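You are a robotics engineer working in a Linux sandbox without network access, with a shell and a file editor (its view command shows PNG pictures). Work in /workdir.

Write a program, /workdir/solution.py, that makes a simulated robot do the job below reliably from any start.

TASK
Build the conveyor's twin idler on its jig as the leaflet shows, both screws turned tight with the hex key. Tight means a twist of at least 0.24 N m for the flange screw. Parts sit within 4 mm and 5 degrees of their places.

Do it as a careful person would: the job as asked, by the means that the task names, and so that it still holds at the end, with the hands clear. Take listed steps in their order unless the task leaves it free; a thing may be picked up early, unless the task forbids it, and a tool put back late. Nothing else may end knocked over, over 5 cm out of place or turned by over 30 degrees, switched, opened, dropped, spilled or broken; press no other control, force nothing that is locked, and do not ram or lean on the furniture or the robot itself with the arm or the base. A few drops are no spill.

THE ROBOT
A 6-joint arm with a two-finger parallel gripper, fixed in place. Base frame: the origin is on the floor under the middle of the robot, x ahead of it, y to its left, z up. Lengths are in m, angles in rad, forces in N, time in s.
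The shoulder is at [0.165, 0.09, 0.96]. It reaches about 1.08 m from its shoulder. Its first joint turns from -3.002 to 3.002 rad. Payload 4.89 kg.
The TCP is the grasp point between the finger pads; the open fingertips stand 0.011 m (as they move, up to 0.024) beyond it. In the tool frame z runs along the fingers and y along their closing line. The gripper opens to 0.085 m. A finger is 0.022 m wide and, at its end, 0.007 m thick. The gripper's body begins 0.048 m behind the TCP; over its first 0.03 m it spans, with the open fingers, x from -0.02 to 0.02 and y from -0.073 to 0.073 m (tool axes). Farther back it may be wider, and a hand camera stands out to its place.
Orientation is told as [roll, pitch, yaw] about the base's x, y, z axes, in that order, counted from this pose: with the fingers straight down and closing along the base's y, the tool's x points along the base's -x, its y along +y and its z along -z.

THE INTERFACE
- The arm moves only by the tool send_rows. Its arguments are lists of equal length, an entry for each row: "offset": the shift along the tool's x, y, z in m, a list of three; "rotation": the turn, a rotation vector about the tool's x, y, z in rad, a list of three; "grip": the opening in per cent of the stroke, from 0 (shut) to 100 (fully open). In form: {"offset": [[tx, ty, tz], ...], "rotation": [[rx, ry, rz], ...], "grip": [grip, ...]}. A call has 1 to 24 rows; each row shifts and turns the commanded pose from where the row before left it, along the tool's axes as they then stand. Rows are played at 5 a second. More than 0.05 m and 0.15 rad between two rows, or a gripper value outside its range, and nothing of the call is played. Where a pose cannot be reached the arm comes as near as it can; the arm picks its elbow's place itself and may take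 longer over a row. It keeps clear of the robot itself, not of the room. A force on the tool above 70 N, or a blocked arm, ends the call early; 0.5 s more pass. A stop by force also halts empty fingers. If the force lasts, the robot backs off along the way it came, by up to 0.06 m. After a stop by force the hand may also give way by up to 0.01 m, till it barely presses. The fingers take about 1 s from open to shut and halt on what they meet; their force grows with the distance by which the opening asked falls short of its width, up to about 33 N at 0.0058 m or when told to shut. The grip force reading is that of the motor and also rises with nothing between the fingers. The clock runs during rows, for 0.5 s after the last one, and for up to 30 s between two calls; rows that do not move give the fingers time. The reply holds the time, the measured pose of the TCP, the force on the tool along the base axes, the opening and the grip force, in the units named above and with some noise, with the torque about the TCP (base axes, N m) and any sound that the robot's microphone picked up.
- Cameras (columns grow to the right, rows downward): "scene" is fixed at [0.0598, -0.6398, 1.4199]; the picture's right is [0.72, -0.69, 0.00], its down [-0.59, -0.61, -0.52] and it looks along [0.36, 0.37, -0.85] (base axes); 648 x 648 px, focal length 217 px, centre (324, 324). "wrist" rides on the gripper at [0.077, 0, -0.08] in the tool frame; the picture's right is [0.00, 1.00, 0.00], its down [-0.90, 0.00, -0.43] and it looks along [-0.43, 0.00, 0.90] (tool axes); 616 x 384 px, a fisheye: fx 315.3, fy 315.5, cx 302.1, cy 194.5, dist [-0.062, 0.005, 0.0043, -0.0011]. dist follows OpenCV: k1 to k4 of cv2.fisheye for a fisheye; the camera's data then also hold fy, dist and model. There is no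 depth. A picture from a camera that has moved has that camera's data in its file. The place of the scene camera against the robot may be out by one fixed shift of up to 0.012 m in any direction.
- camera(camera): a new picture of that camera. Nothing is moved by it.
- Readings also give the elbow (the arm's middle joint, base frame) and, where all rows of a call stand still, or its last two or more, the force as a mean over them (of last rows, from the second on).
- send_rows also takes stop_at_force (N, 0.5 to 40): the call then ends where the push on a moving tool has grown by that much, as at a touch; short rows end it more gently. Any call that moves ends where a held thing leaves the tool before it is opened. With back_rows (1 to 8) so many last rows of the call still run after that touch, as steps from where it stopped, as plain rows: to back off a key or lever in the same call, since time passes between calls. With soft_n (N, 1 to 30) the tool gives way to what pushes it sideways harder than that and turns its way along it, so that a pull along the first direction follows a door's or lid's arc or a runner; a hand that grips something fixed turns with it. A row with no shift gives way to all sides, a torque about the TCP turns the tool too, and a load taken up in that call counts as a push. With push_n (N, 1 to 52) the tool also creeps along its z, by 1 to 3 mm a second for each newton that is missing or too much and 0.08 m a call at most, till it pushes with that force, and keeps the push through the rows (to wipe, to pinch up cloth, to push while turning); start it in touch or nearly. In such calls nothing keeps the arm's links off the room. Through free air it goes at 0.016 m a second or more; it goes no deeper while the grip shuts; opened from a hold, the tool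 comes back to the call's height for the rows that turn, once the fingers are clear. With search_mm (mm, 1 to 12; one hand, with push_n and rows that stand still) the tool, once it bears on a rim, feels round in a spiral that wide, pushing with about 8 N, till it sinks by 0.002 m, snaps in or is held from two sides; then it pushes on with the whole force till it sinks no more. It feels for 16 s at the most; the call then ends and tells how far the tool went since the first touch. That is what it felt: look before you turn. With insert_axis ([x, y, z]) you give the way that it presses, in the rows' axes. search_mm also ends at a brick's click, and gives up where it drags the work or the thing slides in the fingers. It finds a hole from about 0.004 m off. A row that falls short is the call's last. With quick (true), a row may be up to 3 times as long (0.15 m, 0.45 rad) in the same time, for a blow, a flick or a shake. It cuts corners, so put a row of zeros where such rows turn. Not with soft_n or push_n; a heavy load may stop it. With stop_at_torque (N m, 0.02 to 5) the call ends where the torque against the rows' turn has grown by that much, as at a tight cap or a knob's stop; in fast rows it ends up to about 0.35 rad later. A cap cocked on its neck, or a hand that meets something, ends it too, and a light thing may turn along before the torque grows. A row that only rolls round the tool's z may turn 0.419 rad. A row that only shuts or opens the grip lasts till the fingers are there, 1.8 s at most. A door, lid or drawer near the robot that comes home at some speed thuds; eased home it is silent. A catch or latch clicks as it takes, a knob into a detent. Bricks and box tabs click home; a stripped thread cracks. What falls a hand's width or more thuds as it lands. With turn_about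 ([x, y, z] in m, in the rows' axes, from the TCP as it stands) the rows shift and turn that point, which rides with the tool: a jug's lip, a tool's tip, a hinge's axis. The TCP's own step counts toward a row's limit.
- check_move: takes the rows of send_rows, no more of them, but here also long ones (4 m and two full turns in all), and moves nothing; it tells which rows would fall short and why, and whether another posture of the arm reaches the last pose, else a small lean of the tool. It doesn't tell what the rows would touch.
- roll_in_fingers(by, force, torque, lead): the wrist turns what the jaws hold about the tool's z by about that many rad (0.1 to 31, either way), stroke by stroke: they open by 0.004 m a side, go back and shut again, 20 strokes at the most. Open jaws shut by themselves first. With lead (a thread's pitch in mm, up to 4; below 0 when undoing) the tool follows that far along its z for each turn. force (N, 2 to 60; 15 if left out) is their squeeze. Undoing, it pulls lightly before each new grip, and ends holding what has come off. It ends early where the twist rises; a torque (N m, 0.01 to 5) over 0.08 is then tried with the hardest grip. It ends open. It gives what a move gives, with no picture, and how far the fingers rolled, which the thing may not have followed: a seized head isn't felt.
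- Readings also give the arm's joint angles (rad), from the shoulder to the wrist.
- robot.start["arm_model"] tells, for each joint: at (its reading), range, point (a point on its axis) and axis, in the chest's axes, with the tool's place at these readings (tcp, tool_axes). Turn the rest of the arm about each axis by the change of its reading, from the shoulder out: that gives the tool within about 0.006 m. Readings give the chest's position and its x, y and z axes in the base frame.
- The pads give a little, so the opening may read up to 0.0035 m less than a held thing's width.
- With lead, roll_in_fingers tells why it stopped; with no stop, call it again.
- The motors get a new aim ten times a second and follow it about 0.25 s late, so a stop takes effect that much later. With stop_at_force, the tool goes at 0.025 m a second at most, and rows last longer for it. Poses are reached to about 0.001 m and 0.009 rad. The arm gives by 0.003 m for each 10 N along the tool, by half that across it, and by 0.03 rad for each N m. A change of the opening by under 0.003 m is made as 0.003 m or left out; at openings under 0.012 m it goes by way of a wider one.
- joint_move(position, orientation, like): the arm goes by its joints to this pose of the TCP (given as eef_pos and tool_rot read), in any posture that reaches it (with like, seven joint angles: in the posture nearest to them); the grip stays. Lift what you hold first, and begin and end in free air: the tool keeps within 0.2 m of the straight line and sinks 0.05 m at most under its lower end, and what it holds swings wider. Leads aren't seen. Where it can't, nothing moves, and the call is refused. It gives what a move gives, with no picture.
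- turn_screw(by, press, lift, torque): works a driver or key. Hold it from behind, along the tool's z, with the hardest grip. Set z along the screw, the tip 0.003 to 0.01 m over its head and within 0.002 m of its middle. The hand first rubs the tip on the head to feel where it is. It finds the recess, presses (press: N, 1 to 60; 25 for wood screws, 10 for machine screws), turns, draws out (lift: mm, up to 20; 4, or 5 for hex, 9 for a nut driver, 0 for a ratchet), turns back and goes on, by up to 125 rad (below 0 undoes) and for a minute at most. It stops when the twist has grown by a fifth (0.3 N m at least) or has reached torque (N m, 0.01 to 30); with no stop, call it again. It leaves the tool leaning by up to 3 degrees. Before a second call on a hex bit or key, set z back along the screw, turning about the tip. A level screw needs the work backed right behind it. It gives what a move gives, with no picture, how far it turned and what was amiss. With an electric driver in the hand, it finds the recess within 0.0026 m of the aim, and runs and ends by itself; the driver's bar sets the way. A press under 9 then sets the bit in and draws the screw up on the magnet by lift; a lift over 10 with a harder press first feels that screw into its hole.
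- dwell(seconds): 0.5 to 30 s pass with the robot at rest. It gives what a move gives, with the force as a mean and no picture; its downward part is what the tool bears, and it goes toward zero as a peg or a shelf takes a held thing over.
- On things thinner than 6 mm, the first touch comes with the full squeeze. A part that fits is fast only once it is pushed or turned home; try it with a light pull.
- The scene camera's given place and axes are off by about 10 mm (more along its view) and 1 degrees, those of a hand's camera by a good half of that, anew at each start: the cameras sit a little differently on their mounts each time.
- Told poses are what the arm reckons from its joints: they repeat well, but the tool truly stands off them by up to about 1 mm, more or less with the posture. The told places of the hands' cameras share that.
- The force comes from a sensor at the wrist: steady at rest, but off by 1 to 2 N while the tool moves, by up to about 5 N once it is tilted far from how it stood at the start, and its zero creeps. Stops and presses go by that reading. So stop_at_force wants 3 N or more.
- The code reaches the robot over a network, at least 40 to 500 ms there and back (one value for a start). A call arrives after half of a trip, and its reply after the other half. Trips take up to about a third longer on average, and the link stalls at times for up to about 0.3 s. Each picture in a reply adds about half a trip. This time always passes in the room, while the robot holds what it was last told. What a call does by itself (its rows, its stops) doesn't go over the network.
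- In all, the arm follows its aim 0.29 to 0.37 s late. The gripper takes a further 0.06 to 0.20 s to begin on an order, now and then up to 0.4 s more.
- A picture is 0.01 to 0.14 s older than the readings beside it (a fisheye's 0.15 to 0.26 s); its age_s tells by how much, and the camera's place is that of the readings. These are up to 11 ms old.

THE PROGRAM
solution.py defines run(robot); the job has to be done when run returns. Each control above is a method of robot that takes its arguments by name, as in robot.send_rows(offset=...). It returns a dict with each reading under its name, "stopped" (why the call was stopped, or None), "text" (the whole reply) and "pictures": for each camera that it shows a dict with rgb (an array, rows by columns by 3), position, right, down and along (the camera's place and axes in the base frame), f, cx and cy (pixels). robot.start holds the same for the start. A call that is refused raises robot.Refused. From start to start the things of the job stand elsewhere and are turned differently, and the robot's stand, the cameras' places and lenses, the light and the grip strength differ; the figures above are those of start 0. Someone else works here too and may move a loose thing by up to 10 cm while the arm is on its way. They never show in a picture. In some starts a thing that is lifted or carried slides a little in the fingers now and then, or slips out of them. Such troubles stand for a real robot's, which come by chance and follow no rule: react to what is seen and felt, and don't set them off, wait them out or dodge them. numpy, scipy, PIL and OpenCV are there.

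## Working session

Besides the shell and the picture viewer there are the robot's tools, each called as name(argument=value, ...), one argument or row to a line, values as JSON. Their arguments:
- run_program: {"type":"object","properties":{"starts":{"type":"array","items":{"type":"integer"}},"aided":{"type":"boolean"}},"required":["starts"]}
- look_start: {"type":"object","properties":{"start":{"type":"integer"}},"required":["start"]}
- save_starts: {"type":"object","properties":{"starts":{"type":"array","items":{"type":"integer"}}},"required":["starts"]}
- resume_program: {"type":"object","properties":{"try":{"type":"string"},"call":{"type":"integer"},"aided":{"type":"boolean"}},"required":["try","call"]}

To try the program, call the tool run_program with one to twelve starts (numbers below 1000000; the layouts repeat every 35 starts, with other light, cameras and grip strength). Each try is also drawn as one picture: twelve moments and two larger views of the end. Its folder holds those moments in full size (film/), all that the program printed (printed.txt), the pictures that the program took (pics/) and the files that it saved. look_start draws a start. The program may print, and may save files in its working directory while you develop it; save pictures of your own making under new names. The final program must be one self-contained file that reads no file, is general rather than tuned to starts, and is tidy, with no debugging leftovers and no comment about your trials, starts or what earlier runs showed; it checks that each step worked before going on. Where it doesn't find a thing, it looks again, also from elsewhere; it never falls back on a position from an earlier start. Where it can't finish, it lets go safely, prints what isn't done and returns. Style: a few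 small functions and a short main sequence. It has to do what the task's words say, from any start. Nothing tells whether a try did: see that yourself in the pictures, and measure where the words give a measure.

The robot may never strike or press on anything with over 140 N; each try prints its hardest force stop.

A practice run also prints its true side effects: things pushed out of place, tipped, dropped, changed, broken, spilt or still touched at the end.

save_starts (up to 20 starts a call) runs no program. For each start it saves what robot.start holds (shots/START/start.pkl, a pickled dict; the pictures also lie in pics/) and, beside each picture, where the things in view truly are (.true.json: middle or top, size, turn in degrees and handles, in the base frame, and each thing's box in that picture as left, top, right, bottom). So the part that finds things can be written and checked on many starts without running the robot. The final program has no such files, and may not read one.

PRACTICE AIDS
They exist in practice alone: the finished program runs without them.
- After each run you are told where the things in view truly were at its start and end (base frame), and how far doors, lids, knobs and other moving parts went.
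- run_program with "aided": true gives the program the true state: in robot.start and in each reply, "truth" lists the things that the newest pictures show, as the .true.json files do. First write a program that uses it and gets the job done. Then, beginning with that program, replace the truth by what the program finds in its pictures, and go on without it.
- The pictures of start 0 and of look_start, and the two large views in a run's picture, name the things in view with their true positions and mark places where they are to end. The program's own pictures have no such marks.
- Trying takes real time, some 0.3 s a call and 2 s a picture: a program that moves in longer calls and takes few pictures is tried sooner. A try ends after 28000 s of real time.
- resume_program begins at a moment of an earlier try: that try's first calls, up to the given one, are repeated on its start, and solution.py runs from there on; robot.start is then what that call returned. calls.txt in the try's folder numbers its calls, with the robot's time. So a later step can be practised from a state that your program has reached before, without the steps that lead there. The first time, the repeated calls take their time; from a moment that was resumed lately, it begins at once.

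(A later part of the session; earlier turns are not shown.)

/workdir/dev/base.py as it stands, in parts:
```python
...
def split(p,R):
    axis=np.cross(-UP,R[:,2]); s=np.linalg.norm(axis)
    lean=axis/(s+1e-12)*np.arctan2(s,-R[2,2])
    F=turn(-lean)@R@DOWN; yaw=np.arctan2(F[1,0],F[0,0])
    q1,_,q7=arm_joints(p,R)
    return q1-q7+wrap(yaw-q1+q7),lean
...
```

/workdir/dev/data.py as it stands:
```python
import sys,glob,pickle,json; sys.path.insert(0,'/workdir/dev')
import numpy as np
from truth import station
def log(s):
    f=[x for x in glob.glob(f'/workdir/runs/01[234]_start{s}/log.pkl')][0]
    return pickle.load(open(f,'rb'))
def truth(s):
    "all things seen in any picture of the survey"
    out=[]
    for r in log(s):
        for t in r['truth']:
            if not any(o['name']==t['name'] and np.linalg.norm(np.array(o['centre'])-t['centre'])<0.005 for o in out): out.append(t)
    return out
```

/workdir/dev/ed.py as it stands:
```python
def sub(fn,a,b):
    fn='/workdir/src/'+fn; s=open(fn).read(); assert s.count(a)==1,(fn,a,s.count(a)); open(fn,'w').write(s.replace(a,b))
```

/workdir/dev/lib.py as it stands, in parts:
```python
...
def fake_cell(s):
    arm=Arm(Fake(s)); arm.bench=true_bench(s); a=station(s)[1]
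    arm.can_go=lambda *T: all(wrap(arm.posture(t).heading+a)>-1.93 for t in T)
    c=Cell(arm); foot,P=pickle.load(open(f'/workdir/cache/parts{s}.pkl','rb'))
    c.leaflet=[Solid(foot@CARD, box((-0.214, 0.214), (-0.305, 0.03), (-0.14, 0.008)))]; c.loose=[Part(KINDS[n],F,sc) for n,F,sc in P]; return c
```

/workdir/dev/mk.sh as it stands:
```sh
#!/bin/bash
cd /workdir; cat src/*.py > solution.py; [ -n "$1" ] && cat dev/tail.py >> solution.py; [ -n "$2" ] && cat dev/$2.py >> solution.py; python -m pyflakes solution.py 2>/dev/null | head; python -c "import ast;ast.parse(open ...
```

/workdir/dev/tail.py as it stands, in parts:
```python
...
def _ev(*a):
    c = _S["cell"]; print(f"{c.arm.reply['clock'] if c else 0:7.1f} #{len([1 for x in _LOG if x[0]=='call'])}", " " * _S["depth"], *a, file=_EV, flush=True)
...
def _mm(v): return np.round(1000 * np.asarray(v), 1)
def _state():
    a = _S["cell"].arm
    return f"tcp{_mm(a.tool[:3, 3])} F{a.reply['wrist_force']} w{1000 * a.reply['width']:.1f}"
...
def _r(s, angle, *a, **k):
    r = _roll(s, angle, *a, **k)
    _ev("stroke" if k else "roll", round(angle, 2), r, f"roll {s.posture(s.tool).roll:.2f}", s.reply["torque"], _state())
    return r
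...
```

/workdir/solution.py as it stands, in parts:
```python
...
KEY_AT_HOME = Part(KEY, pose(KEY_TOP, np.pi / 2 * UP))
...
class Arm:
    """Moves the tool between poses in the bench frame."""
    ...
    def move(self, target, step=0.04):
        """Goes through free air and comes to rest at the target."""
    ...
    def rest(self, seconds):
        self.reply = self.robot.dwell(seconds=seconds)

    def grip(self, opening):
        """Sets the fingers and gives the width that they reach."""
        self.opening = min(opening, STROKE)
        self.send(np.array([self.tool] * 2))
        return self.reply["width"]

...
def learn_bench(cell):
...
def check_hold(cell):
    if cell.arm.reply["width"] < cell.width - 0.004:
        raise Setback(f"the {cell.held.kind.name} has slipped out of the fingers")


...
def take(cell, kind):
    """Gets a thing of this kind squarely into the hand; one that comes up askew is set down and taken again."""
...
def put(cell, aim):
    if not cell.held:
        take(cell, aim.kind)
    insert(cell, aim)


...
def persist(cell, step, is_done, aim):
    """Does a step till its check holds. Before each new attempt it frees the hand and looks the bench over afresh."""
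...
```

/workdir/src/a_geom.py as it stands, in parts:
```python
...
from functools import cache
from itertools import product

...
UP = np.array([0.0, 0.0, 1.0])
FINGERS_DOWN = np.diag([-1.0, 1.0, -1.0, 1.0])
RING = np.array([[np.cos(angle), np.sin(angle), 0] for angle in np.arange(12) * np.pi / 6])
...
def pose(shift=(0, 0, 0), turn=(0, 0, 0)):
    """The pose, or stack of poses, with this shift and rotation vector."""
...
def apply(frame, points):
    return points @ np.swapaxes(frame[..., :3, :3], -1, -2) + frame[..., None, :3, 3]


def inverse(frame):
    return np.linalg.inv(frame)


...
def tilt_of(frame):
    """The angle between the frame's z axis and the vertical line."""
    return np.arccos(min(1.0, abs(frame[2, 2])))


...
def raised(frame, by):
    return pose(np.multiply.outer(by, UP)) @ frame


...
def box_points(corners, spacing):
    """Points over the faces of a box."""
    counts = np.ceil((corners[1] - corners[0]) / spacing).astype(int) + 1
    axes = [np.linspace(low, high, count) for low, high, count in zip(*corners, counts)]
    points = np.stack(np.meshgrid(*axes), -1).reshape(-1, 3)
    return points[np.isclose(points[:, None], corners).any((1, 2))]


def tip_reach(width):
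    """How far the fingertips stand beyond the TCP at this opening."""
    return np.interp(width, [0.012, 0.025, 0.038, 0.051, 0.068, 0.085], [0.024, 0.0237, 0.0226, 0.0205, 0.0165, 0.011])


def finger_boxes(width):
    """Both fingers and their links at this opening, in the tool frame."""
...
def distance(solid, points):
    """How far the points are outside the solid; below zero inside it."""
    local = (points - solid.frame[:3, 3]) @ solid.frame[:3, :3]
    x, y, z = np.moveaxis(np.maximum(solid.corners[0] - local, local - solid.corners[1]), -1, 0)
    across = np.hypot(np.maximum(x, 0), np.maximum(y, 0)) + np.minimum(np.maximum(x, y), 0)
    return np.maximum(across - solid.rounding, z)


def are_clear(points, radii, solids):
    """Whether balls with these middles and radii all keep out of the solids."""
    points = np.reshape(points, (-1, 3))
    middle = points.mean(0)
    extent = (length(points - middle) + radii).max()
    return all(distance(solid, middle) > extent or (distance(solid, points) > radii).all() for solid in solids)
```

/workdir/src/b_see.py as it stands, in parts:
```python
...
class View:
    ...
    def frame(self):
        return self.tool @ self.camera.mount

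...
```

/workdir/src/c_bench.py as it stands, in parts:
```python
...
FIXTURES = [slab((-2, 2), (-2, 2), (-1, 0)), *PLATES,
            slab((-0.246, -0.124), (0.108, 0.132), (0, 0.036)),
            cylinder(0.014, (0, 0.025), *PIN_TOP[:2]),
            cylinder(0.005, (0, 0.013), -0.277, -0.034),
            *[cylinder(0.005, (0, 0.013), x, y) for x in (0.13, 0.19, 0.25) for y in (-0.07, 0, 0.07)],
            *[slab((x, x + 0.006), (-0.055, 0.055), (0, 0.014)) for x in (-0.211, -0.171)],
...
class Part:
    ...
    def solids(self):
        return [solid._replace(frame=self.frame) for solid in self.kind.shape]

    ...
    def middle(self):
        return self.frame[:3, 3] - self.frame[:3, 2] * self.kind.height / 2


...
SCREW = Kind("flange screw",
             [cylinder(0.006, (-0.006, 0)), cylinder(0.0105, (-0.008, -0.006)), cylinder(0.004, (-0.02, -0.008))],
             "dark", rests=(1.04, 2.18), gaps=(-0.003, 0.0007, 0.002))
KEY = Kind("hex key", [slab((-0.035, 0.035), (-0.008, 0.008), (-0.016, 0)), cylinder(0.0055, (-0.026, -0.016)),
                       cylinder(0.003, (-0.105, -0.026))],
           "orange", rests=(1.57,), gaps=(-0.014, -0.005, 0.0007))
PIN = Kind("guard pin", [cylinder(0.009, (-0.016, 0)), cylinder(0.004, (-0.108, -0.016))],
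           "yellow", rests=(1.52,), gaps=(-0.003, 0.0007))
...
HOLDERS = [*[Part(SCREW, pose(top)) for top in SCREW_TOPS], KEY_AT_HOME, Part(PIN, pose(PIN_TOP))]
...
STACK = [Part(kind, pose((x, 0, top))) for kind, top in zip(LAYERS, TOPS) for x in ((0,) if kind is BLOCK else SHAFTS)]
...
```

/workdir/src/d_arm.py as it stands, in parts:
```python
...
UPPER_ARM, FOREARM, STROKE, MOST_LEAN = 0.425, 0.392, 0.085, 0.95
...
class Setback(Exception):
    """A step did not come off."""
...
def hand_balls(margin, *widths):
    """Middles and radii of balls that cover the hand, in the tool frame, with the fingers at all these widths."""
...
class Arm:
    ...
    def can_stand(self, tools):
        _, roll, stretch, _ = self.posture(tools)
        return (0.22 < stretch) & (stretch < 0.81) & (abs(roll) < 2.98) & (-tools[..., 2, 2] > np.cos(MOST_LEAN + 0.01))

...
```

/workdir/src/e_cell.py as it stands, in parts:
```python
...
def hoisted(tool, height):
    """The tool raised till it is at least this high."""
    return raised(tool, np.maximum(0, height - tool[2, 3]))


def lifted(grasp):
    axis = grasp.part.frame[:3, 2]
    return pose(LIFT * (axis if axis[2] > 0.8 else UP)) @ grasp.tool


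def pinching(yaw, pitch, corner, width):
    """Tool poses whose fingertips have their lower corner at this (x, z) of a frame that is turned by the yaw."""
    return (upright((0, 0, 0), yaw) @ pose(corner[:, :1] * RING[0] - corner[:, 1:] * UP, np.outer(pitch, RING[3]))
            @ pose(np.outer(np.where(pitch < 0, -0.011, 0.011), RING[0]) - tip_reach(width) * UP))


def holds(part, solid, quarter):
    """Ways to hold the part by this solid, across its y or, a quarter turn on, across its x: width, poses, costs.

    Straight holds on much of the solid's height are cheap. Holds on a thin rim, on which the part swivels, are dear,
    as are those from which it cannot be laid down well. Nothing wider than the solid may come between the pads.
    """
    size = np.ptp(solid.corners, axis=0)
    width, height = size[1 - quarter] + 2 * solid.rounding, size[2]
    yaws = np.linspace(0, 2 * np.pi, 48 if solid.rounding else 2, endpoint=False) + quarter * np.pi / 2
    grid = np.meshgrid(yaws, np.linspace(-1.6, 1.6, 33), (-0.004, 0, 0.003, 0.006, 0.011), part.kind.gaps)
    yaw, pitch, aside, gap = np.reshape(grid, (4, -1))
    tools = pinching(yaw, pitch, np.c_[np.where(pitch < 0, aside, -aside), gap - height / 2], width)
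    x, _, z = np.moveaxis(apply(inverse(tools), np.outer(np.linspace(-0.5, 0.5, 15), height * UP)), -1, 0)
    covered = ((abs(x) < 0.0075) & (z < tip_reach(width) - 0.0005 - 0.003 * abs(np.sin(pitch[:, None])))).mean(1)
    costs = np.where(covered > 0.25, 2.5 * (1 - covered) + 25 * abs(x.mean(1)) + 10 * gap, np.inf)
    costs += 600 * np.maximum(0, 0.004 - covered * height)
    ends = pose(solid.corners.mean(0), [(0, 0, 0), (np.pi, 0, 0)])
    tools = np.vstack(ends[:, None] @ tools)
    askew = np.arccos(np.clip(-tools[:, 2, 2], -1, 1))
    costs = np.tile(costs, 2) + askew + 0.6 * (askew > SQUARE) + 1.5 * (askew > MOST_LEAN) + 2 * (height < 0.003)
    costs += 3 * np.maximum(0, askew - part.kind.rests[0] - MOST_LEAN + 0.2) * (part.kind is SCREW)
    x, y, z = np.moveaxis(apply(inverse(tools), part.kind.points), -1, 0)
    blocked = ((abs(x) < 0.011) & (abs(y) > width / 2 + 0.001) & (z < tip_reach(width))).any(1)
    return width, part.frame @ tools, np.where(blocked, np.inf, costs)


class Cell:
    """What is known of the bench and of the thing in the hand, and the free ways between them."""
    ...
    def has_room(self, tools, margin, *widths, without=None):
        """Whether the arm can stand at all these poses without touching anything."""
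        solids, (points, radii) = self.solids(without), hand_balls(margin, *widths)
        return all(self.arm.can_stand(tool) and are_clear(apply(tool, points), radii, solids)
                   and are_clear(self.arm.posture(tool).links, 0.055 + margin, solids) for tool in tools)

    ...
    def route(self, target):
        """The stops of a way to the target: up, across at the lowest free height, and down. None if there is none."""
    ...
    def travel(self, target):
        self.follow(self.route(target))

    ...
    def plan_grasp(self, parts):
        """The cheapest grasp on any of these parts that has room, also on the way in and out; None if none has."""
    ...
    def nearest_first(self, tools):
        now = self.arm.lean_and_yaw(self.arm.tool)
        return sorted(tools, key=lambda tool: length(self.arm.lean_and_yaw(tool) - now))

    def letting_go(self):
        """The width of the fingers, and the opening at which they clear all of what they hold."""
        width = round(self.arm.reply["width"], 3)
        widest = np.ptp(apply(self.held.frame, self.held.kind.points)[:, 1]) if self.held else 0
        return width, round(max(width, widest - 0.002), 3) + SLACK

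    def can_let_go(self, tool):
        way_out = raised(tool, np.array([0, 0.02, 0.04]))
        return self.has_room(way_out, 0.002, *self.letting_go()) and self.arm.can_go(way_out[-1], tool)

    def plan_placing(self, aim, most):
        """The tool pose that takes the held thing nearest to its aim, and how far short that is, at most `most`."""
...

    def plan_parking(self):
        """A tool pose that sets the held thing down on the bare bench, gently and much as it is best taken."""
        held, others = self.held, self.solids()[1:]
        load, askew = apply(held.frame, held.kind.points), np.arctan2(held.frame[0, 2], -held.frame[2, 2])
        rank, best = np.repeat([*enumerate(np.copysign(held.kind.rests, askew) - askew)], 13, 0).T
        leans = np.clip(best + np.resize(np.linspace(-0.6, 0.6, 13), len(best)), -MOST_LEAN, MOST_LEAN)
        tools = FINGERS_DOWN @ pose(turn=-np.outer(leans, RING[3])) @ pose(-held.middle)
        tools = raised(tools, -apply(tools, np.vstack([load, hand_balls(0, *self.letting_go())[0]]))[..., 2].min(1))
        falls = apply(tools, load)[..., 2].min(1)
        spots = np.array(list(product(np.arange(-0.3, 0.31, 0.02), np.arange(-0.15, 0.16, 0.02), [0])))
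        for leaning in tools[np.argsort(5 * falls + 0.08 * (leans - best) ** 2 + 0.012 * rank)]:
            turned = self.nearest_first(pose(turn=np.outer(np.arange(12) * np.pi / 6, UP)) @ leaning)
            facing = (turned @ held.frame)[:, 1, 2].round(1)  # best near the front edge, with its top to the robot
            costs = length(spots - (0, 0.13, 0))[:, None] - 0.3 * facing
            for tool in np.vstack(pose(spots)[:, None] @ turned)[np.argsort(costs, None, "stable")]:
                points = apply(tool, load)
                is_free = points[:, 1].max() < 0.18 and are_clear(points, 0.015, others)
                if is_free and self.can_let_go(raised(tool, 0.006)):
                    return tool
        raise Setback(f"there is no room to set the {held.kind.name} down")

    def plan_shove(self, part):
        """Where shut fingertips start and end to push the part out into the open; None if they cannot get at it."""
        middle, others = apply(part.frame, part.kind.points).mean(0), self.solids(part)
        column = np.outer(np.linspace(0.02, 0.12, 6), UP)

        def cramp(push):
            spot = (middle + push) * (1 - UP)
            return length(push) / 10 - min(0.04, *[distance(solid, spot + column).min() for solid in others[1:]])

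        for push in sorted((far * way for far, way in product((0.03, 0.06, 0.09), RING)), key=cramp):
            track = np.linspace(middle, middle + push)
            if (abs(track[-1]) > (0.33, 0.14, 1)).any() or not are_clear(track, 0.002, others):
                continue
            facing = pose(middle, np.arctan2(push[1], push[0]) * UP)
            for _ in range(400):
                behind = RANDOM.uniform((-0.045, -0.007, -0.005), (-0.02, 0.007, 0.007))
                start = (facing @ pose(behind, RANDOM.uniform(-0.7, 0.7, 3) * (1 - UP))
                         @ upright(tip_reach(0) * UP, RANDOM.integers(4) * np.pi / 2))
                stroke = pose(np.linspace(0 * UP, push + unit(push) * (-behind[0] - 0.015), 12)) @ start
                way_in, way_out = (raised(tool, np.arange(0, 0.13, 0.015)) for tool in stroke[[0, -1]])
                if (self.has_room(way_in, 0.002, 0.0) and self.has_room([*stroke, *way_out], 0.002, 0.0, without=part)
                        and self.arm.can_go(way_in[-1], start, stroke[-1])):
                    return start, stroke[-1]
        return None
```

```bash
cd /workdir
cd dev && cat > t_key.py <<'EOF'
# offline: a fallen key/pin/screw is picked, parked, picked ... till it could go into its holder
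from lib import *
import sys
np.set_printoptions(suppress=True,linewidth=200)
K={'key':KEY,'pin':PIN,'screw':SCREW}[sys.argv[1]]; home=[h for h in HOLDERS if h.kind is K][0]
deg=lambda F:round(np.degrees(np.arccos(np.clip(F[2,2],-1,1))))
for s in map(int,sys.argv[2:]):
  c=fake_cell(s); arm=c.arm
  def at(tool,w):
    T=arm.bench@tool; arm.reply=dict(arm.reply,eef_pos=T[:3,3],tool_rot=Rotation.from_matrix((T@FINGERS_DOWN)[:3,:3]).as_euler('xyz'),width=w)
  for x,y,yaw in [(-0.05,0.11,1.5),(-0.02,0.114,0.0),(0.0,-0.11,4.7),(-0.02,0.114,3.7)]:
    F=pose(turn=yaw*UP)@pose(turn=K.rests[0]*RING[0]); P=apply(F,K.points); F=pose((x-(P[:,0].max()+P[:,0].min())/2,y-(P[:,1].max()+P[:,1].min())/2,-P[:,2].min()))@F
    p=Part(K,F); c.placed={*[h for h in HOLDERS if h is not home],*STACK}; out=[]; t0=time.time()
    try:
      for n in range(4):
        c.loose=[p]; c.held=None; g=c.plan_grasp([p])
        if g is None: out.append('NOGRASP'); break
        c.held=Part(K,inverse(g.tool)@p.frame); c.loose=[]; at(lifted(g),g.width-0.001)
        out.append(f'[w{1000*g.width:.0f} p{180-deg(c.held.frame)} lean{tilt_of(g.tool):.2f} mid{np.round(1000*c.held.middle[[0,2]]).astype(int)}]')
        mouth=max(q.corners[1,2] for q in FIXTURES if distance(q,home.frame[:3,3]*(1-UP))<0.04); depth=mouth+K.depth-home.frame[2,3]
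        try: t,short=c.plan_placing(home,depth-0.003); out.append(f'IN short {1000*short:.0f}'); break
        except Setback: pass
        p=Part(K,c.plan_parking()@c.held.frame); out.append(f'park{np.round(1000*p.middle[:2]).astype(int)} face{np.degrees(np.arctan2(p.frame[1,2],p.frame[0,2])):.0f}')
    except Setback as e: out.append('!! '+str(e))
    print(s,yaw,' '.join(out),f'{time.time()-t0:.0f}s',flush=True)
EOF
export OMP_NUM_THREADS=1; (timeout 280 python t_key.py key 30 > /tmp/k0 2>&1 & timeout 280 python t_key.py key 24 25 > /tmp/k1 2>&1; wait); cut -c1-230 /tmp/k0 /tmp/k1; cat drops.py | head -30
```

```text
30 1.5 [w70 p86 lean0.07 mid[-2 11]] park[  0 150] face60 [w70 p86 lean0.07 mid[ 2 11]] park[  0 150] face60 [w70 p86 lean0.07 mid[ 2 11]] park[  0 150] face60 [w70 p86 lean0.07 mid[ 2 11]] park[  0 150] face60 0s
30 0.0 [w70 p100 lean0.17 mid[ 1 10]] park[  0 150] face120 [w70 p86 lean0.07 mid[ 2 11]] park[  0 150] face120 [w70 p86 lean0.07 mid[ 2 11]] park[  0 150] face120 [w70 p86 lean0.07 mid[ 2 11]] park[  0 150] face120 0s
30 4.7 [w70 p86 lean0.07 mid[ 2 11]] park[  0 150] face120 [w70 p86 lean0.07 mid[ 2 11]] park[  0 150] face120 [w70 p86 lean0.07 mid[ 2 11]] park[  0 150] face120 [w70 p86 lean0.07 mid[ 2 11]] park[  0 150] face120 0s
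30 3.7 [w70 p86 lean0.07 mid[ 2 11]] park[  0 150] face120 [w70 p86 lean0.07 mid[ 2 11]] park[  0 150] face120 [w70 p86 lean0.07 mid[ 2 11]] park[  0 150] face120 [w70 p86 lean0.07 mid[ 2 11]] park[  0 150] face120 0s
24 1.5 [w70 p86 lean0.07 mid[-2 11]] park[  0 150] face60 [w70 p86 lean0.07 mid[ 2 11]] park[  0 150] face60 [w70 p86 lean0.07 mid[ 2 11]] park[  0 150] face60 [w70 p86 lean0.07 mid[ 2 11]] park[  0 150] face60 0s
24 0.0 [w70 p100 lean0.17 mid[ 1 10]] park[  0 150] face60 [w70 p86 lean0.07 mid[ 2 11]] park[  0 150] face60 [w70 p86 lean0.07 mid[ 2 11]] park[  0 150] face60 [w70 p86 lean0.07 mid[ 2 11]] park[  0 150] face60 0s
24 4.7 [w70 p86 lean0.07 mid[ 2 11]] park[  0 150] face120 [w70 p86 lean0.07 mid[ 2 11]] park[  0 150] face120 [w70 p86 lean0.07 mid[ 2 11]] park[  0 150] face120 [w70 p86 lean0.07 mid[ 2 11]] park[  0 150] face120 0s
24 3.7 [w70 p86 lean0.07 mid[ 2 11]] park[  0 150] face120 [w70 p86 lean0.07 mid[ 2 11]] park[  0 150] face120 [w70 p86 lean0.07 mid[ 2 11]] park[  0 150] face120 [w70 p86 lean0.07 mid[ 2 11]] park[  0 150] face120 0s
25 1.5 [w70 p86 lean0.07 mid[-2 11]] park[  0 150] face60 [w70 p86 lean0.07 mid[ 2 11]] park[  0 150] face60 [w70 p86 lean0.07 mid[ 2 11]] park[  0 150] face60 [w70 p86 lean0.07 mid[ 2 11]] park[  0 150] face60 0s
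25 0.0 [w70 p100 lean0.17 mid[ 1 10]] park[  0 150] face60 [w70 p86 lean0.07 mid[ 2 11]] park[  0 150] face60 [w70 p86 lean0.07 mid[ 2 11]] park[  0 150] face60 [w70 p86 lean0.07 mid[ 2 11]] park[  0 150] face60 0s
25 4.7 [w70 p86 lean0.07 mid[ 2 11]] park[  0 150] face120 [w70 p86 lean0.07 mid[ 2 11]] park[  0 150] face120 [w70 p86 lean0.07 mid[ 2 11]] park[  0 150] face120 [w70 p86 lean0.07 mid[ 2 11]] park[  0 150] face120 0s
25 3.7 [w70 p86 lean0.07 mid[ 2 11]] park[  0 150] face120 [w70 p86 lean0.07 mid[ 2 11]] park[  0 150] face120 [w70 p86 lean0.07 mid[ 2 11]] park[  0 150] face120 [w70 p86 lean0.07 mid[ 2 11]] park[  0 150] face120 0s

# ---- practice only: drop things on purpose to test the recoveries
_pick0 = pick; _DROPS = {SCREW: ["way", "lift", "", "way", "way"], KEY: ["any"], PIN: ["any"]}; _R = {}
def pick(cell, parts):
    part = _pick0(cell, parts); arm = cell.arm
    rng = _R.setdefault("rng", np.random.default_rng(int(abs(arm.bench[0, 3]) * 1e6)))
    mode = ""
    if part in HOLDERS and _DROPS[part.kind]: mode = _DROPS[part.kind].pop(0)
    elif part.kind.edges and rng.random() < 0.12: mode = "way"
    if mode == "any": mode = "way" if rng.random() < 0.4 else "lift"
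    if mode:
        if mode == "lift": arm.move(raised(arm.tool, rng.uniform(0, 0.06)))
        else:
            T = arm.tool.copy(); T[:2, 3] *= rng.uniform(0.15, 0.9); T = hoisted(T, 0.14 + part.kind.depth)
            if cell.route(T): cell.travel(T)
        _ev("DROP", part.kind.name, mode, _state()); arm.grip(arm.reply["width"] + 0.02); arm.rest(1); arm.move(raised(arm.tool, 0.05)); arm.grip(0)
        t = _S["truth"] = arm.robot._r.camera(camera="scene").get("truth") or []
        _ev("  TRUTH", [(_mm(apply(inverse(arm.bench), np.array([x["centre"]]))[0]).round().astype(int).tolist(), x["tilt"]) for x in t if part.kind.name.split()[-1] in x["name"] and not part.kind.edges])
        check_hold(cell)
    return part
```

```bash
cd /workdir/dev && export OMP_NUM_THREADS=1; timeout 200 python t_key.py pin 30 24 | cut -c1-200; cat > t_cost.py <<'EOF'
from lib import *
import sys
np.set_printoptions(suppress=True,linewidth=200)
K={'key':KEY,'pin':PIN,'screw':SCREW}[sys.argv[1]]; home=[h for h in HOLDERS if h.kind is K][0]
c=fake_cell(int(sys.argv[2])); arm=c.arm
F=pose(turn=float(sys.argv[3])*UP)@pose(turn=K.rests[0]*RING[0]); P=apply(F,K.points); F=pose((-P[:,0].mean(),0.12-(P[:,1].max()+P[:,1].min())/2,-P[:,2].min()))@F
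p=Part(K,F); c.placed={*[h for h in HOLDERS if h is not home],*STACK}; c.loose=[p]
w,T,C=holds(p,K.shape[0],int(K is KEY)); H=inverse(T)@F; pitch=np.round(np.degrees(np.arccos((-H[:,2,2]).clip(-1,1))))
ab=apply(T,box_points(finger_boxes(w)[0],1))[...,2].min(1)>0; st=arm.can_stand(T)
for q in sorted(set(pitch)):
    i=np.flatnonzero((pitch==q)&np.isfinite(C)&ab&st)
    if len(i) and q<101:
        i=i[np.argsort(C[i])]; j=next((k for k in i[:60] if c.has_room([T[k]],0.002,w+0.012,w+0.001)),None)
        print(q,len(i),f'{C[i[0]]:.2f}','room:',j is not None and f'{C[j]:.2f} lean {tilt_of(T[j]):.2f} mid {np.round(1000*Part(K,H[j]).middle[[0,2]])} tip {1000*tip_reach(w):.0f}')
EOF
python t_cost.py key 30 3.14; python t_cost.py pin 30 3.14
```

```text
30 1.5 [w18 p34 lean0.92 mid[-2 24]] IN short 0 1s
30 0.0 [w18 p94 lean0.12 mid[ 0 19]] park[  0 150] face120 [w18 p80 lean0.12 mid[-1 18]] park[  0 150] face120 [w18 p80 lean0.12 mid[-1 18]] park[  0 150] face120 [w18 p80 lean0.12 mid[-1 18]] park[  
30 4.7 [w18 p34 lean0.92 mid[-2 24]] IN short 0 1s
30 3.7 [w18 p86 lean0.02 mid[ 0 19]] park[  0 150] face120 [w18 p80 lean0.12 mid[-1 18]] park[  0 150] face120 [w18 p80 lean0.12 mid[-1 18]] park[  0 150] face120 [w18 p80 lean0.12 mid[-1 18]] park[  
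24 1.5 [w18 p34 lean0.92 mid[-2 24]] IN short 0 0s
24 0.0 [w18 p94 lean0.12 mid[ 0 19]] park[  0 150] face120 [w18 p34 lean0.92 mid[ 2 24]] IN short 0 1s
24 4.7 [w18 p34 lean0.92 mid[-2 24]] IN short 0 0s
24 3.7 [w18 p34 lean0.92 mid[ 2 24]] IN short 0 0s
80.0 1 5.28 room: 5.28 lean 0.17 mid [10.  8.] tip 16
86.0 3 3.93 room: 3.93 lean 0.07 mid [ 2. 11.] tip 16
88.0 2 4.31 room: 4.31 lean 0.03 mid [-2. 12.] tip 16
92.0 2 4.37 room: 4.37 lean 0.03 mid [ 2. 12.] tip 16
94.0 3 4.07 room: 4.07 lean 0.07 mid [-2. 11.] tip 16
100.0 3 4.15 room: 4.15 lean 0.17 mid [-1. 10.] tip 16
46.0 12 1.78 room: False
52.0 19 1.86 room: False
57.0 18 3.61 room: False
63.0 20 3.75 room: False
69.0 23 3.82 room: False
74.0 21 3.74 room: 4.88 lean 0.25 mid [ 0. 21.] tip 24
80.0 18 3.82 room: 3.82 lean 0.12 mid [-1. 18.] tip 24
86.0 22 3.91 room: 3.91 lean 0.13 mid [-0. 19.] tip 24
88.0 26 4.11 room: 4.11 lean 0.13 mid [-0. 20.] tip 24
92.0 34 4.17 room: 4.17 lean 0.15 mid [-0. 20.] tip 24
94.0 32 4.05 room: 4.05 lean 0.18 mid [ 0. 19.] tip 24
100.0 30 4.17 room: 4.17 lean 0.22 mid [ 1. 18.] tip 24
```

```bash
cd /workdir/dev && export OMP_NUM_THREADS=1; python t_cost.py key 25 1.57; cat > t_k2.py <<'EOF'
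from lib import *
np.set_printoptions(suppress=True,linewidth=200)
# lying key: for each pitch the best coverage that a tool above the table gets, by aside and gap
solid=KEY.shape[0]; w=0.07; h=0.016
for pitch in (0.7,0.8,0.9):
  for aside in (0.006,0.008,0.009,0.011):
    row=[]
    for gap in (-0.014,-0.01,-0.005,0.0007):
        T=pinching(np.array([0.]),np.array([pitch]),np.array([[-aside,gap-h/2]]),w)
        x,_,z=np.moveaxis(apply(inverse(T),np.outer(np.linspace(-0.5,0.5,15),h*UP)),-1,0)
        cov=((abs(x)<0.0075)&(z<tip_reach(w)-0.0005-0.003*abs(np.sin(pitch)))).mean()
        P=apply(T,box_points(finger_boxes(w)[0],1))[0]; row.append(f'{cov:.2f}')
    print(pitch,aside,'x-range of finger',np.round(1000*P[:,0].min(),1),np.round(1000*P[:,0].max(),1),row)
EOF
python t_k2.py; grep -h "hex key at.*pitch\|guard pin at.*pitch" ../runs/02[356]_*/events.txt | grep -v "tilt 0 pitch 0" | sed -E 's/.*-> //' | cut -c1-90 | head -14
```

```text
52.0 4 3.02 room: False
63.0 4 4.70 room: False
69.0 6 4.28 room: False
74.0 4 4.89 room: False
80.0 6 3.81 room: 3.81 lean 0.17 mid [-1. 10.] tip 16
86.0 6 3.93 room: 3.93 lean 0.07 mid [-2. 11.] tip 16
88.0 4 4.31 room: 4.31 lean 0.03 mid [ 2. 12.] tip 16
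92.0 4 4.37 room: 4.37 lean 0.03 mid [-2. 12.] tip 16
94.0 6 4.07 room: 4.07 lean 0.07 mid [-2. 11.] tip 16
100.0 6 4.15 room: 4.15 lean 0.17 mid [-1. 10.] tip 16
0.7 0.006 x-range of finger -10.8 11.2 ['0.47', '0.73', '0.80', '0.47']
0.7 0.008 x-range of finger -8.8 13.2 ['0.33', '0.60', '0.53', '0.33']
0.7 0.009 x-range of finger -7.8 14.2 ['0.27', '0.47', '0.40', '0.27']
0.7 0.011 x-range of finger -5.8 16.2 ['0.13', '0.13', '0.20', '0.20']
0.8 0.006 x-range of finger -9.3 11.7 ['0.40', '0.60', '0.60', '0.33']
0.8 0.008 x-range of finger -7.3 13.7 ['0.27', '0.40', '0.33', '0.20']
0.8 0.009 x-range of finger -6.3 14.7 ['0.20', '0.27', '0.20', '0.13']
0.8 0.011 x-range of finger -4.3 16.7 ['0.00', '0.00', '0.00', '0.00']
0.9 0.006 x-range of finger -7.7 12.3 ['0.33', '0.40', '0.40', '0.20']
0.9 0.008 x-range of finger -5.7 14.3 ['0.13', '0.13', '0.13', '0.07']
0.9 0.009 x-range of finger -4.7 15.3 ['0.07', '0.00', '0.07', '0.00']
0.9 0.011 x-range of finger -2.7 17.3 ['0.00', '0.00', '0.00', '0.00']
```

```bash
cd /workdir && grep -l "hex key at.*pitch [1-9]" runs/*/events.txt | tr '\n' ' '; for f in $(grep -l "hex key at.*pitch [1-9]" runs/*/events.txt | tail -4); do echo "== $f"; grep -A14 "hex key at.*pitch [1-9]" $f | grep "pitch\|TRUE\|let_go hex\|!!\|SEARCH" | sed -E 's/^ *([0-9]+)\.[0-9] #[0-9]+ +/\1 /; s/F\[[^]]*\]//' | cut -c1-110 | head -9; done; grep -c "DROP hex\|DROP guard" runs/*/events.txt | grep -v ":0" | tr '\n' ' '
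```

```text
runs/023_start14/events.txt:2 
```

```bash
cd /workdir/dev && export OMP_NUM_THREADS=1 && python - <<'EOF'
from ed import sub
s=open('../src/e_cell.py').read()
a=s.index('    def plan_parking(self):'); b=s.index('    def plan_shove(self, part):')
new='''    def parking_places(self):
        """Tool poses, each at another yaw, that set the held thing down gently on the bare bench, near its front."""
        held, others = self.held, self.solids()[1:]
        load, askew = apply(held.frame, held.kind.points), np.arctan2(held.frame[0, 2], -held.frame[2, 2])
        rank, best = np.repeat([*enumerate(np.copysign(held.kind.rests, askew) - askew)], 13, 0).T
        leans = np.clip(best + np.resize(np.linspace(-0.6, 0.6, 13), len(best)), -MOST_LEAN, MOST_LEAN)
        tools = FINGERS_DOWN @ pose(turn=-np.outer(leans, RING[3])) @ pose(-held.middle)
        tools = raised(tools, -apply(tools, np.vstack([load, hand_balls(0, *self.letting_go())[0]]))[..., 2].min(1))
        falls = apply(tools, load)[..., 2].min(1)
        spots = sorted(product(np.arange(-0.3, 0.31, 0.02), np.arange(-0.15, 0.16, 0.02), [0]),
                       key=lambda spot: np.hypot(spot[0], spot[1] - 0.13))
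        for leaning in tools[np.argsort(5 * falls + 0.08 * (leans - best) ** 2 + 0.012 * rank)]:
            turned = dict(enumerate(self.nearest_first(pose(turn=np.outer(np.arange(12) * np.pi / 6, UP)) @ leaning)))
            for spot in pose(spots):
                for k, tool in list(turned.items()):
                    points = apply(spot @ tool, load)
                    is_free = points[:, 1].max() < 0.18 and are_clear(points, 0.015, others)
                    if is_free and self.can_let_go(raised(spot @ tool, 0.006)):
                        yield spot @ turned.pop(k)

    def plan_parking(self):
        """The tool pose that sets the held thing down so that it can be taken up again most squarely."""
        def askew_then(tool):
            self.loose.append(Part(self.held.kind, tool @ self.held.frame))
            grasp = self.plan_grasp(self.loose[-1:])
            self.loose.pop()
            return round(grasp.tool[:3, 2] @ grasp.part.frame[:3, 2], 1) if grasp else 2

        places = list(islice(self.parking_places(), 1 if self.held.kind.edges else 10))
        if not places:
            raise Setback(f"there is no room to set the {self.held.kind.name} down")
        return min(places, key=askew_then)

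'''
open('../src/e_cell.py','w').write(s[:a]+new+s[b:])
sub('a_geom.py','from itertools import product','from itertools import islice, product')
sub('e_cell.py','(-0.004, 0, 0.003, 0.006, 0.011), part.kind.gaps)','(-0.004, 0, 0.003, 0.006, 0.008, 0.011), part.kind.gaps)')
sub('c_bench.py','gaps=(-0.014, -0.005, 0.0007))','gaps=(-0.01, -0.005, 0.0007))')
EOF
python t_cost.py key 25 1.57 | head -5; (timeout 400 python t_key.py key 30 24 > /tmp/k0 2>&1 & timeout 400 python t_key.py pin 30 24 > /tmp/k1 2>&1; wait); cut -c1-170 /tmp/k0 /tmp/k1
```

```text
46.0 4 2.99 room: False
52.0 4 3.02 room: False
63.0 4 4.70 room: False
69.0 6 4.28 room: False
74.0 4 4.89 room: False
30 1.5 [w70 p86 lean0.07 mid[-2 11]] park[  0 130] face30 [w70 p86 lean0.07 mid[ 2 11]] park[40 90] face-60 [w70 p80 lean0.17 mid[-1 10]] park[  0 130] face30 [w70 p86 le
30 0.0 [w70 p100 lean0.17 mid[ 1 10]] park[  0 130] face30 [w70 p86 lean0.07 mid[ 2 11]] park[40 90] face-60 [w70 p80 lean0.17 mid[-1 10]] park[  0 130] face30 [w70 p86 l
30 4.7 [w70 p86 lean0.07 mid[ 2 11]] park[40 90] face-60 [w70 p80 lean0.17 mid[-1 10]] park[  0 130] face30 [w70 p86 lean0.07 mid[ 2 11]] park[40 90] face-60 [w70 p80 lea
30 3.7 [w70 p86 lean0.07 mid[ 2 11]] park[40 90] face-60 [w70 p80 lean0.17 mid[-1 10]] park[  0 130] face30 [w70 p86 lean0.07 mid[ 2 11]] park[40 90] face-60 [w70 p80 lea
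24 1.5 [w70 p86 lean0.07 mid[-2 11]] park[  0 130] face30 [w70 p86 lean0.07 mid[ 2 11]] park[40 90] face-60 [w70 p80 lean0.17 mid[-1 10]] park[  0 130] face30 [w70 p86 le
24 0.0 [w70 p100 lean0.17 mid[ 1 10]] park[  0 130] face30 [w70 p86 lean0.07 mid[ 2 11]] park[40 90] face-60 [w70 p80 lean0.17 mid[-1 10]] park[  0 130] face30 [w70 p86 l
24 4.7 [w70 p86 lean0.07 mid[ 2 11]] park[40 90] face-60 [w70 p80 lean0.17 mid[-1 10]] park[  0 130] face30 [w70 p86 lean0.07 mid[ 2 11]] park[40 90] face-60 [w70 p80 lea
24 3.7 [w70 p86 lean0.07 mid[ 2 11]] park[40 90] face-60 [w70 p80 lean0.17 mid[-1 10]] park[  0 130] face30 [w70 p86 lean0.07 mid[ 2 11]] park[40 90] face-60 [w70 p80 lea
30 1.5 [w18 p46 lean0.72 mid[-2 22]] IN short 0 1s
30 0.0 [w18 p94 lean0.12 mid[ 0 19]] park[  0 130] face30 [w18 p46 lean0.72 mid[-2 22]] IN short 0 6s
30 4.7 [w18 p46 lean0.72 mid[-2 22]] IN short 0 1s
30 3.7 [w18 p86 lean0.02 mid[ 0 19]] park[  0 130] face30 [w18 p46 lean0.72 mid[-2 22]] IN short 0 6s
24 1.5 [w18 p46 lean0.72 mid[-2 22]] IN short 0 0s
24 0.0 [w18 p94 lean0.12 mid[ 0 19]] park[  0 130] face30 [w18 p46 lean0.72 mid[-2 22]] IN short 0 6s
24 4.7 [w18 p46 lean0.72 mid[ 2 22]] IN short 0 0s
24 3.7 [w18 p46 lean0.72 mid[ 2 22]] IN short 0 1s
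```

```bash
cd /workdir/dev && export OMP_NUM_THREADS=1 && sed -i 's/^    if len(i) and q<101:/    if len(i) and q<60 and len(sys.argv)>4:\n        for k in i:\n            pts,r=hand_balls(0.0007,w+0.007,w+0.001); D=[(1000*(distance(x,apply(T[k],pts))-r).min()).round(1) for x in c.solids()]; print("  ",q,round(C[k],2),"lean",round(tilt_of(T[k]),2),"table",D[0],"worst",min(D),np.argmin(D),len(D),"links",min((1000*(distance(x,arm.posture(T[k]).links.reshape(-1,3))-0.055).min()).round() for x in c.solids()))\n    if len(i) and q<101:/' t_cost.py && python t_cost.py key 25 1.57 v | head -12
```

```text
   46.0 2.99 lean 0.77 table 0.4 worst -35.5 46 50 links 30.0
   46.0 3.11 lean 0.77 table 0.4 worst -35.4 46 50 links 30.0
   46.0 2.99 lean 0.77 table 0.4 worst -35.5 46 50 links 30.0
   46.0 3.11 lean 0.77 table 0.4 worst -35.4 46 50 links 30.0
46.0 4 2.99 room: False
   52.0 3.07 lean 0.67 table 0.1 worst -31.8 46 50 links 46.0
   52.0 3.02 lean 0.67 table 0.2 worst -34.3 46 50 links 46.0
   52.0 3.07 lean 0.67 table 0.1 worst -31.8 46 50 links 46.0
   52.0 3.02 lean 0.67 table 0.2 worst -34.3 46 50 links 46.0
52.0 4 3.02 room: False
63.0 4 4.70 room: False
69.0 6 4.28 room: False
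```

```bash
cd /workdir/dev && export OMP_NUM_THREADS=1 && python - <<'EOF'
from ed import sub
sub('e_cell.py','+ 1.5 * (askew > MOST_LEAN)','+ 3 * (askew > MOST_LEAN)')
EOF
(timeout 400 python t_key.py key 30 24 > /tmp/k0 2>&1 & timeout 400 python t_key.py screw 30 24 > /tmp/k1 2>&1; wait); cut -c1-150 /tmp/k0 /tmp/k1
cat > kit.py <<'EOF'

# ---- practice only: drop the key and the pin over and over
def _drop(cell, rng, mode):
    arm = cell.arm
    if mode == "lift": arm.move(raised(arm.tool, rng.uniform(0, 0.06)))
    else:
        T = arm.tool.copy(); T[:2, 3] *= rng.uniform(0.3, 0.9); T = hoisted(T, 0.23)
        if cell.route(T): cell.travel(T)
    name = cell.held.kind.name
    _ev("DROP", name, mode, _state()); arm.grip(arm.reply["width"] + 0.02); arm.rest(1.5); arm.move(raised(arm.tool, 0.05)); arm.grip(0)
    t = (arm.robot._r.camera(camera="scene").get("truth") or []) + (arm.robot._r.camera(camera="wrist").get("truth") or [])
    P = [(_mm(apply(inverse(arm.bench), np.array([x["centre"]]))[0]).round().astype(int).tolist(), x["tilt"]) for x in t if name.split()[-1] in x["name"]][:1]
    _ev("  TRUTH", P)
    if any(p[2] < -50 for p, _ in P): raise SystemError("floor")
def _run(robot):
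    cell = Cell(Arm(robot)); learn_bench(cell); rng = np.random.default_rng(int(abs(cell.arm.bench[0, 3]) * 1e6))
    try:
        for home in (KEY_AT_HOME, KEY_AT_HOME, HOLDERS[3], KEY_AT_HOME, HOLDERS[3]):
            if cell.arm.reply["clock"] > 1300: break
            todo = [rng.choice(["lift", "way", "way"])]; tries = []
            def step(cell, aim):
                tries.append(0)
                if len(tries) > 5: raise SystemError("gave up")
                if todo: take(cell, home.kind); _drop(cell, rng, todo.pop()); check_hold(cell)
                put(cell, aim)
            persist(cell, step, is_there, home); _ev("END cycle")
    except (SystemError, Setback) as e: _ev("END", repr(e))
EOF
cd .. && dev/mk.sh dev kit
```

```text
30 1.5 [w70 p86 lean0.07 mid[-2 11]] park[  0 130] face30 [w70 p46 lean0.77 mid[-7  9]] IN short 0 1s
30 0.0 [w70 p100 lean0.17 mid[ 1 10]] park[  0 130] face30 [w70 p46 lean0.77 mid[-7  9]] IN short 0 1s
30 4.7 [w70 p46 lean0.77 mid[-7  9]] IN short 0 0s
30 3.7 [w70 p86 lean0.07 mid[ 2 11]] park[  0 130] face30 [w70 p46 lean0.77 mid[-7  9]] IN short 0 1s
24 1.5 [w70 p86 lean0.07 mid[-2 11]] park[  0 130] face30 [w70 p46 lean0.77 mid[-7  9]] IN short 0 1s
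24 0.0 [w70 p100 lean0.17 mid[ 1 10]] park[  0 130] face30 [w70 p46 lean0.77 mid[-7  9]] IN short 0 1s
24 4.7 [w70 p52 lean0.67 mid[ 3 12]] IN short 0 0s
24 3.7 [w70 p52 lean0.67 mid[ 3 12]] IN short 0 0s
30 1.5 [w12 p17 lean0.74 mid[ 3 24]] IN short 0 1s
30 0.0 [w12 p92 lean0.61 mid[ 9 20]] park[  0 130] face-150 [w12 p17 lean0.74 mid[ 3 24]] IN short 0 13s
30 4.7 [w12 p6 lean0.94 mid[ 0 23]] IN short 0 1s
30 3.7 [w12 p92 lean0.61 mid[-9 20]] park[  0 130] face60 [w12 p6 lean0.94 mid[ 0 23]] IN short 0 11s
24 1.5 [w12 p17 lean0.74 mid[ 3 24]] IN short 0 1s
24 0.0 [w12 p92 lean0.56 mid[ 9 20]] park[  0 130] face-150 [w12 p17 lean0.74 mid[ 3 24]] IN short 0 13s
24 4.7 [w12 p6 lean0.94 mid[ 0 23]] IN short 0 1s
24 3.7 [w12 p6 lean0.94 mid[ 0 23]] IN short 0 1s
1465 solution.py
```

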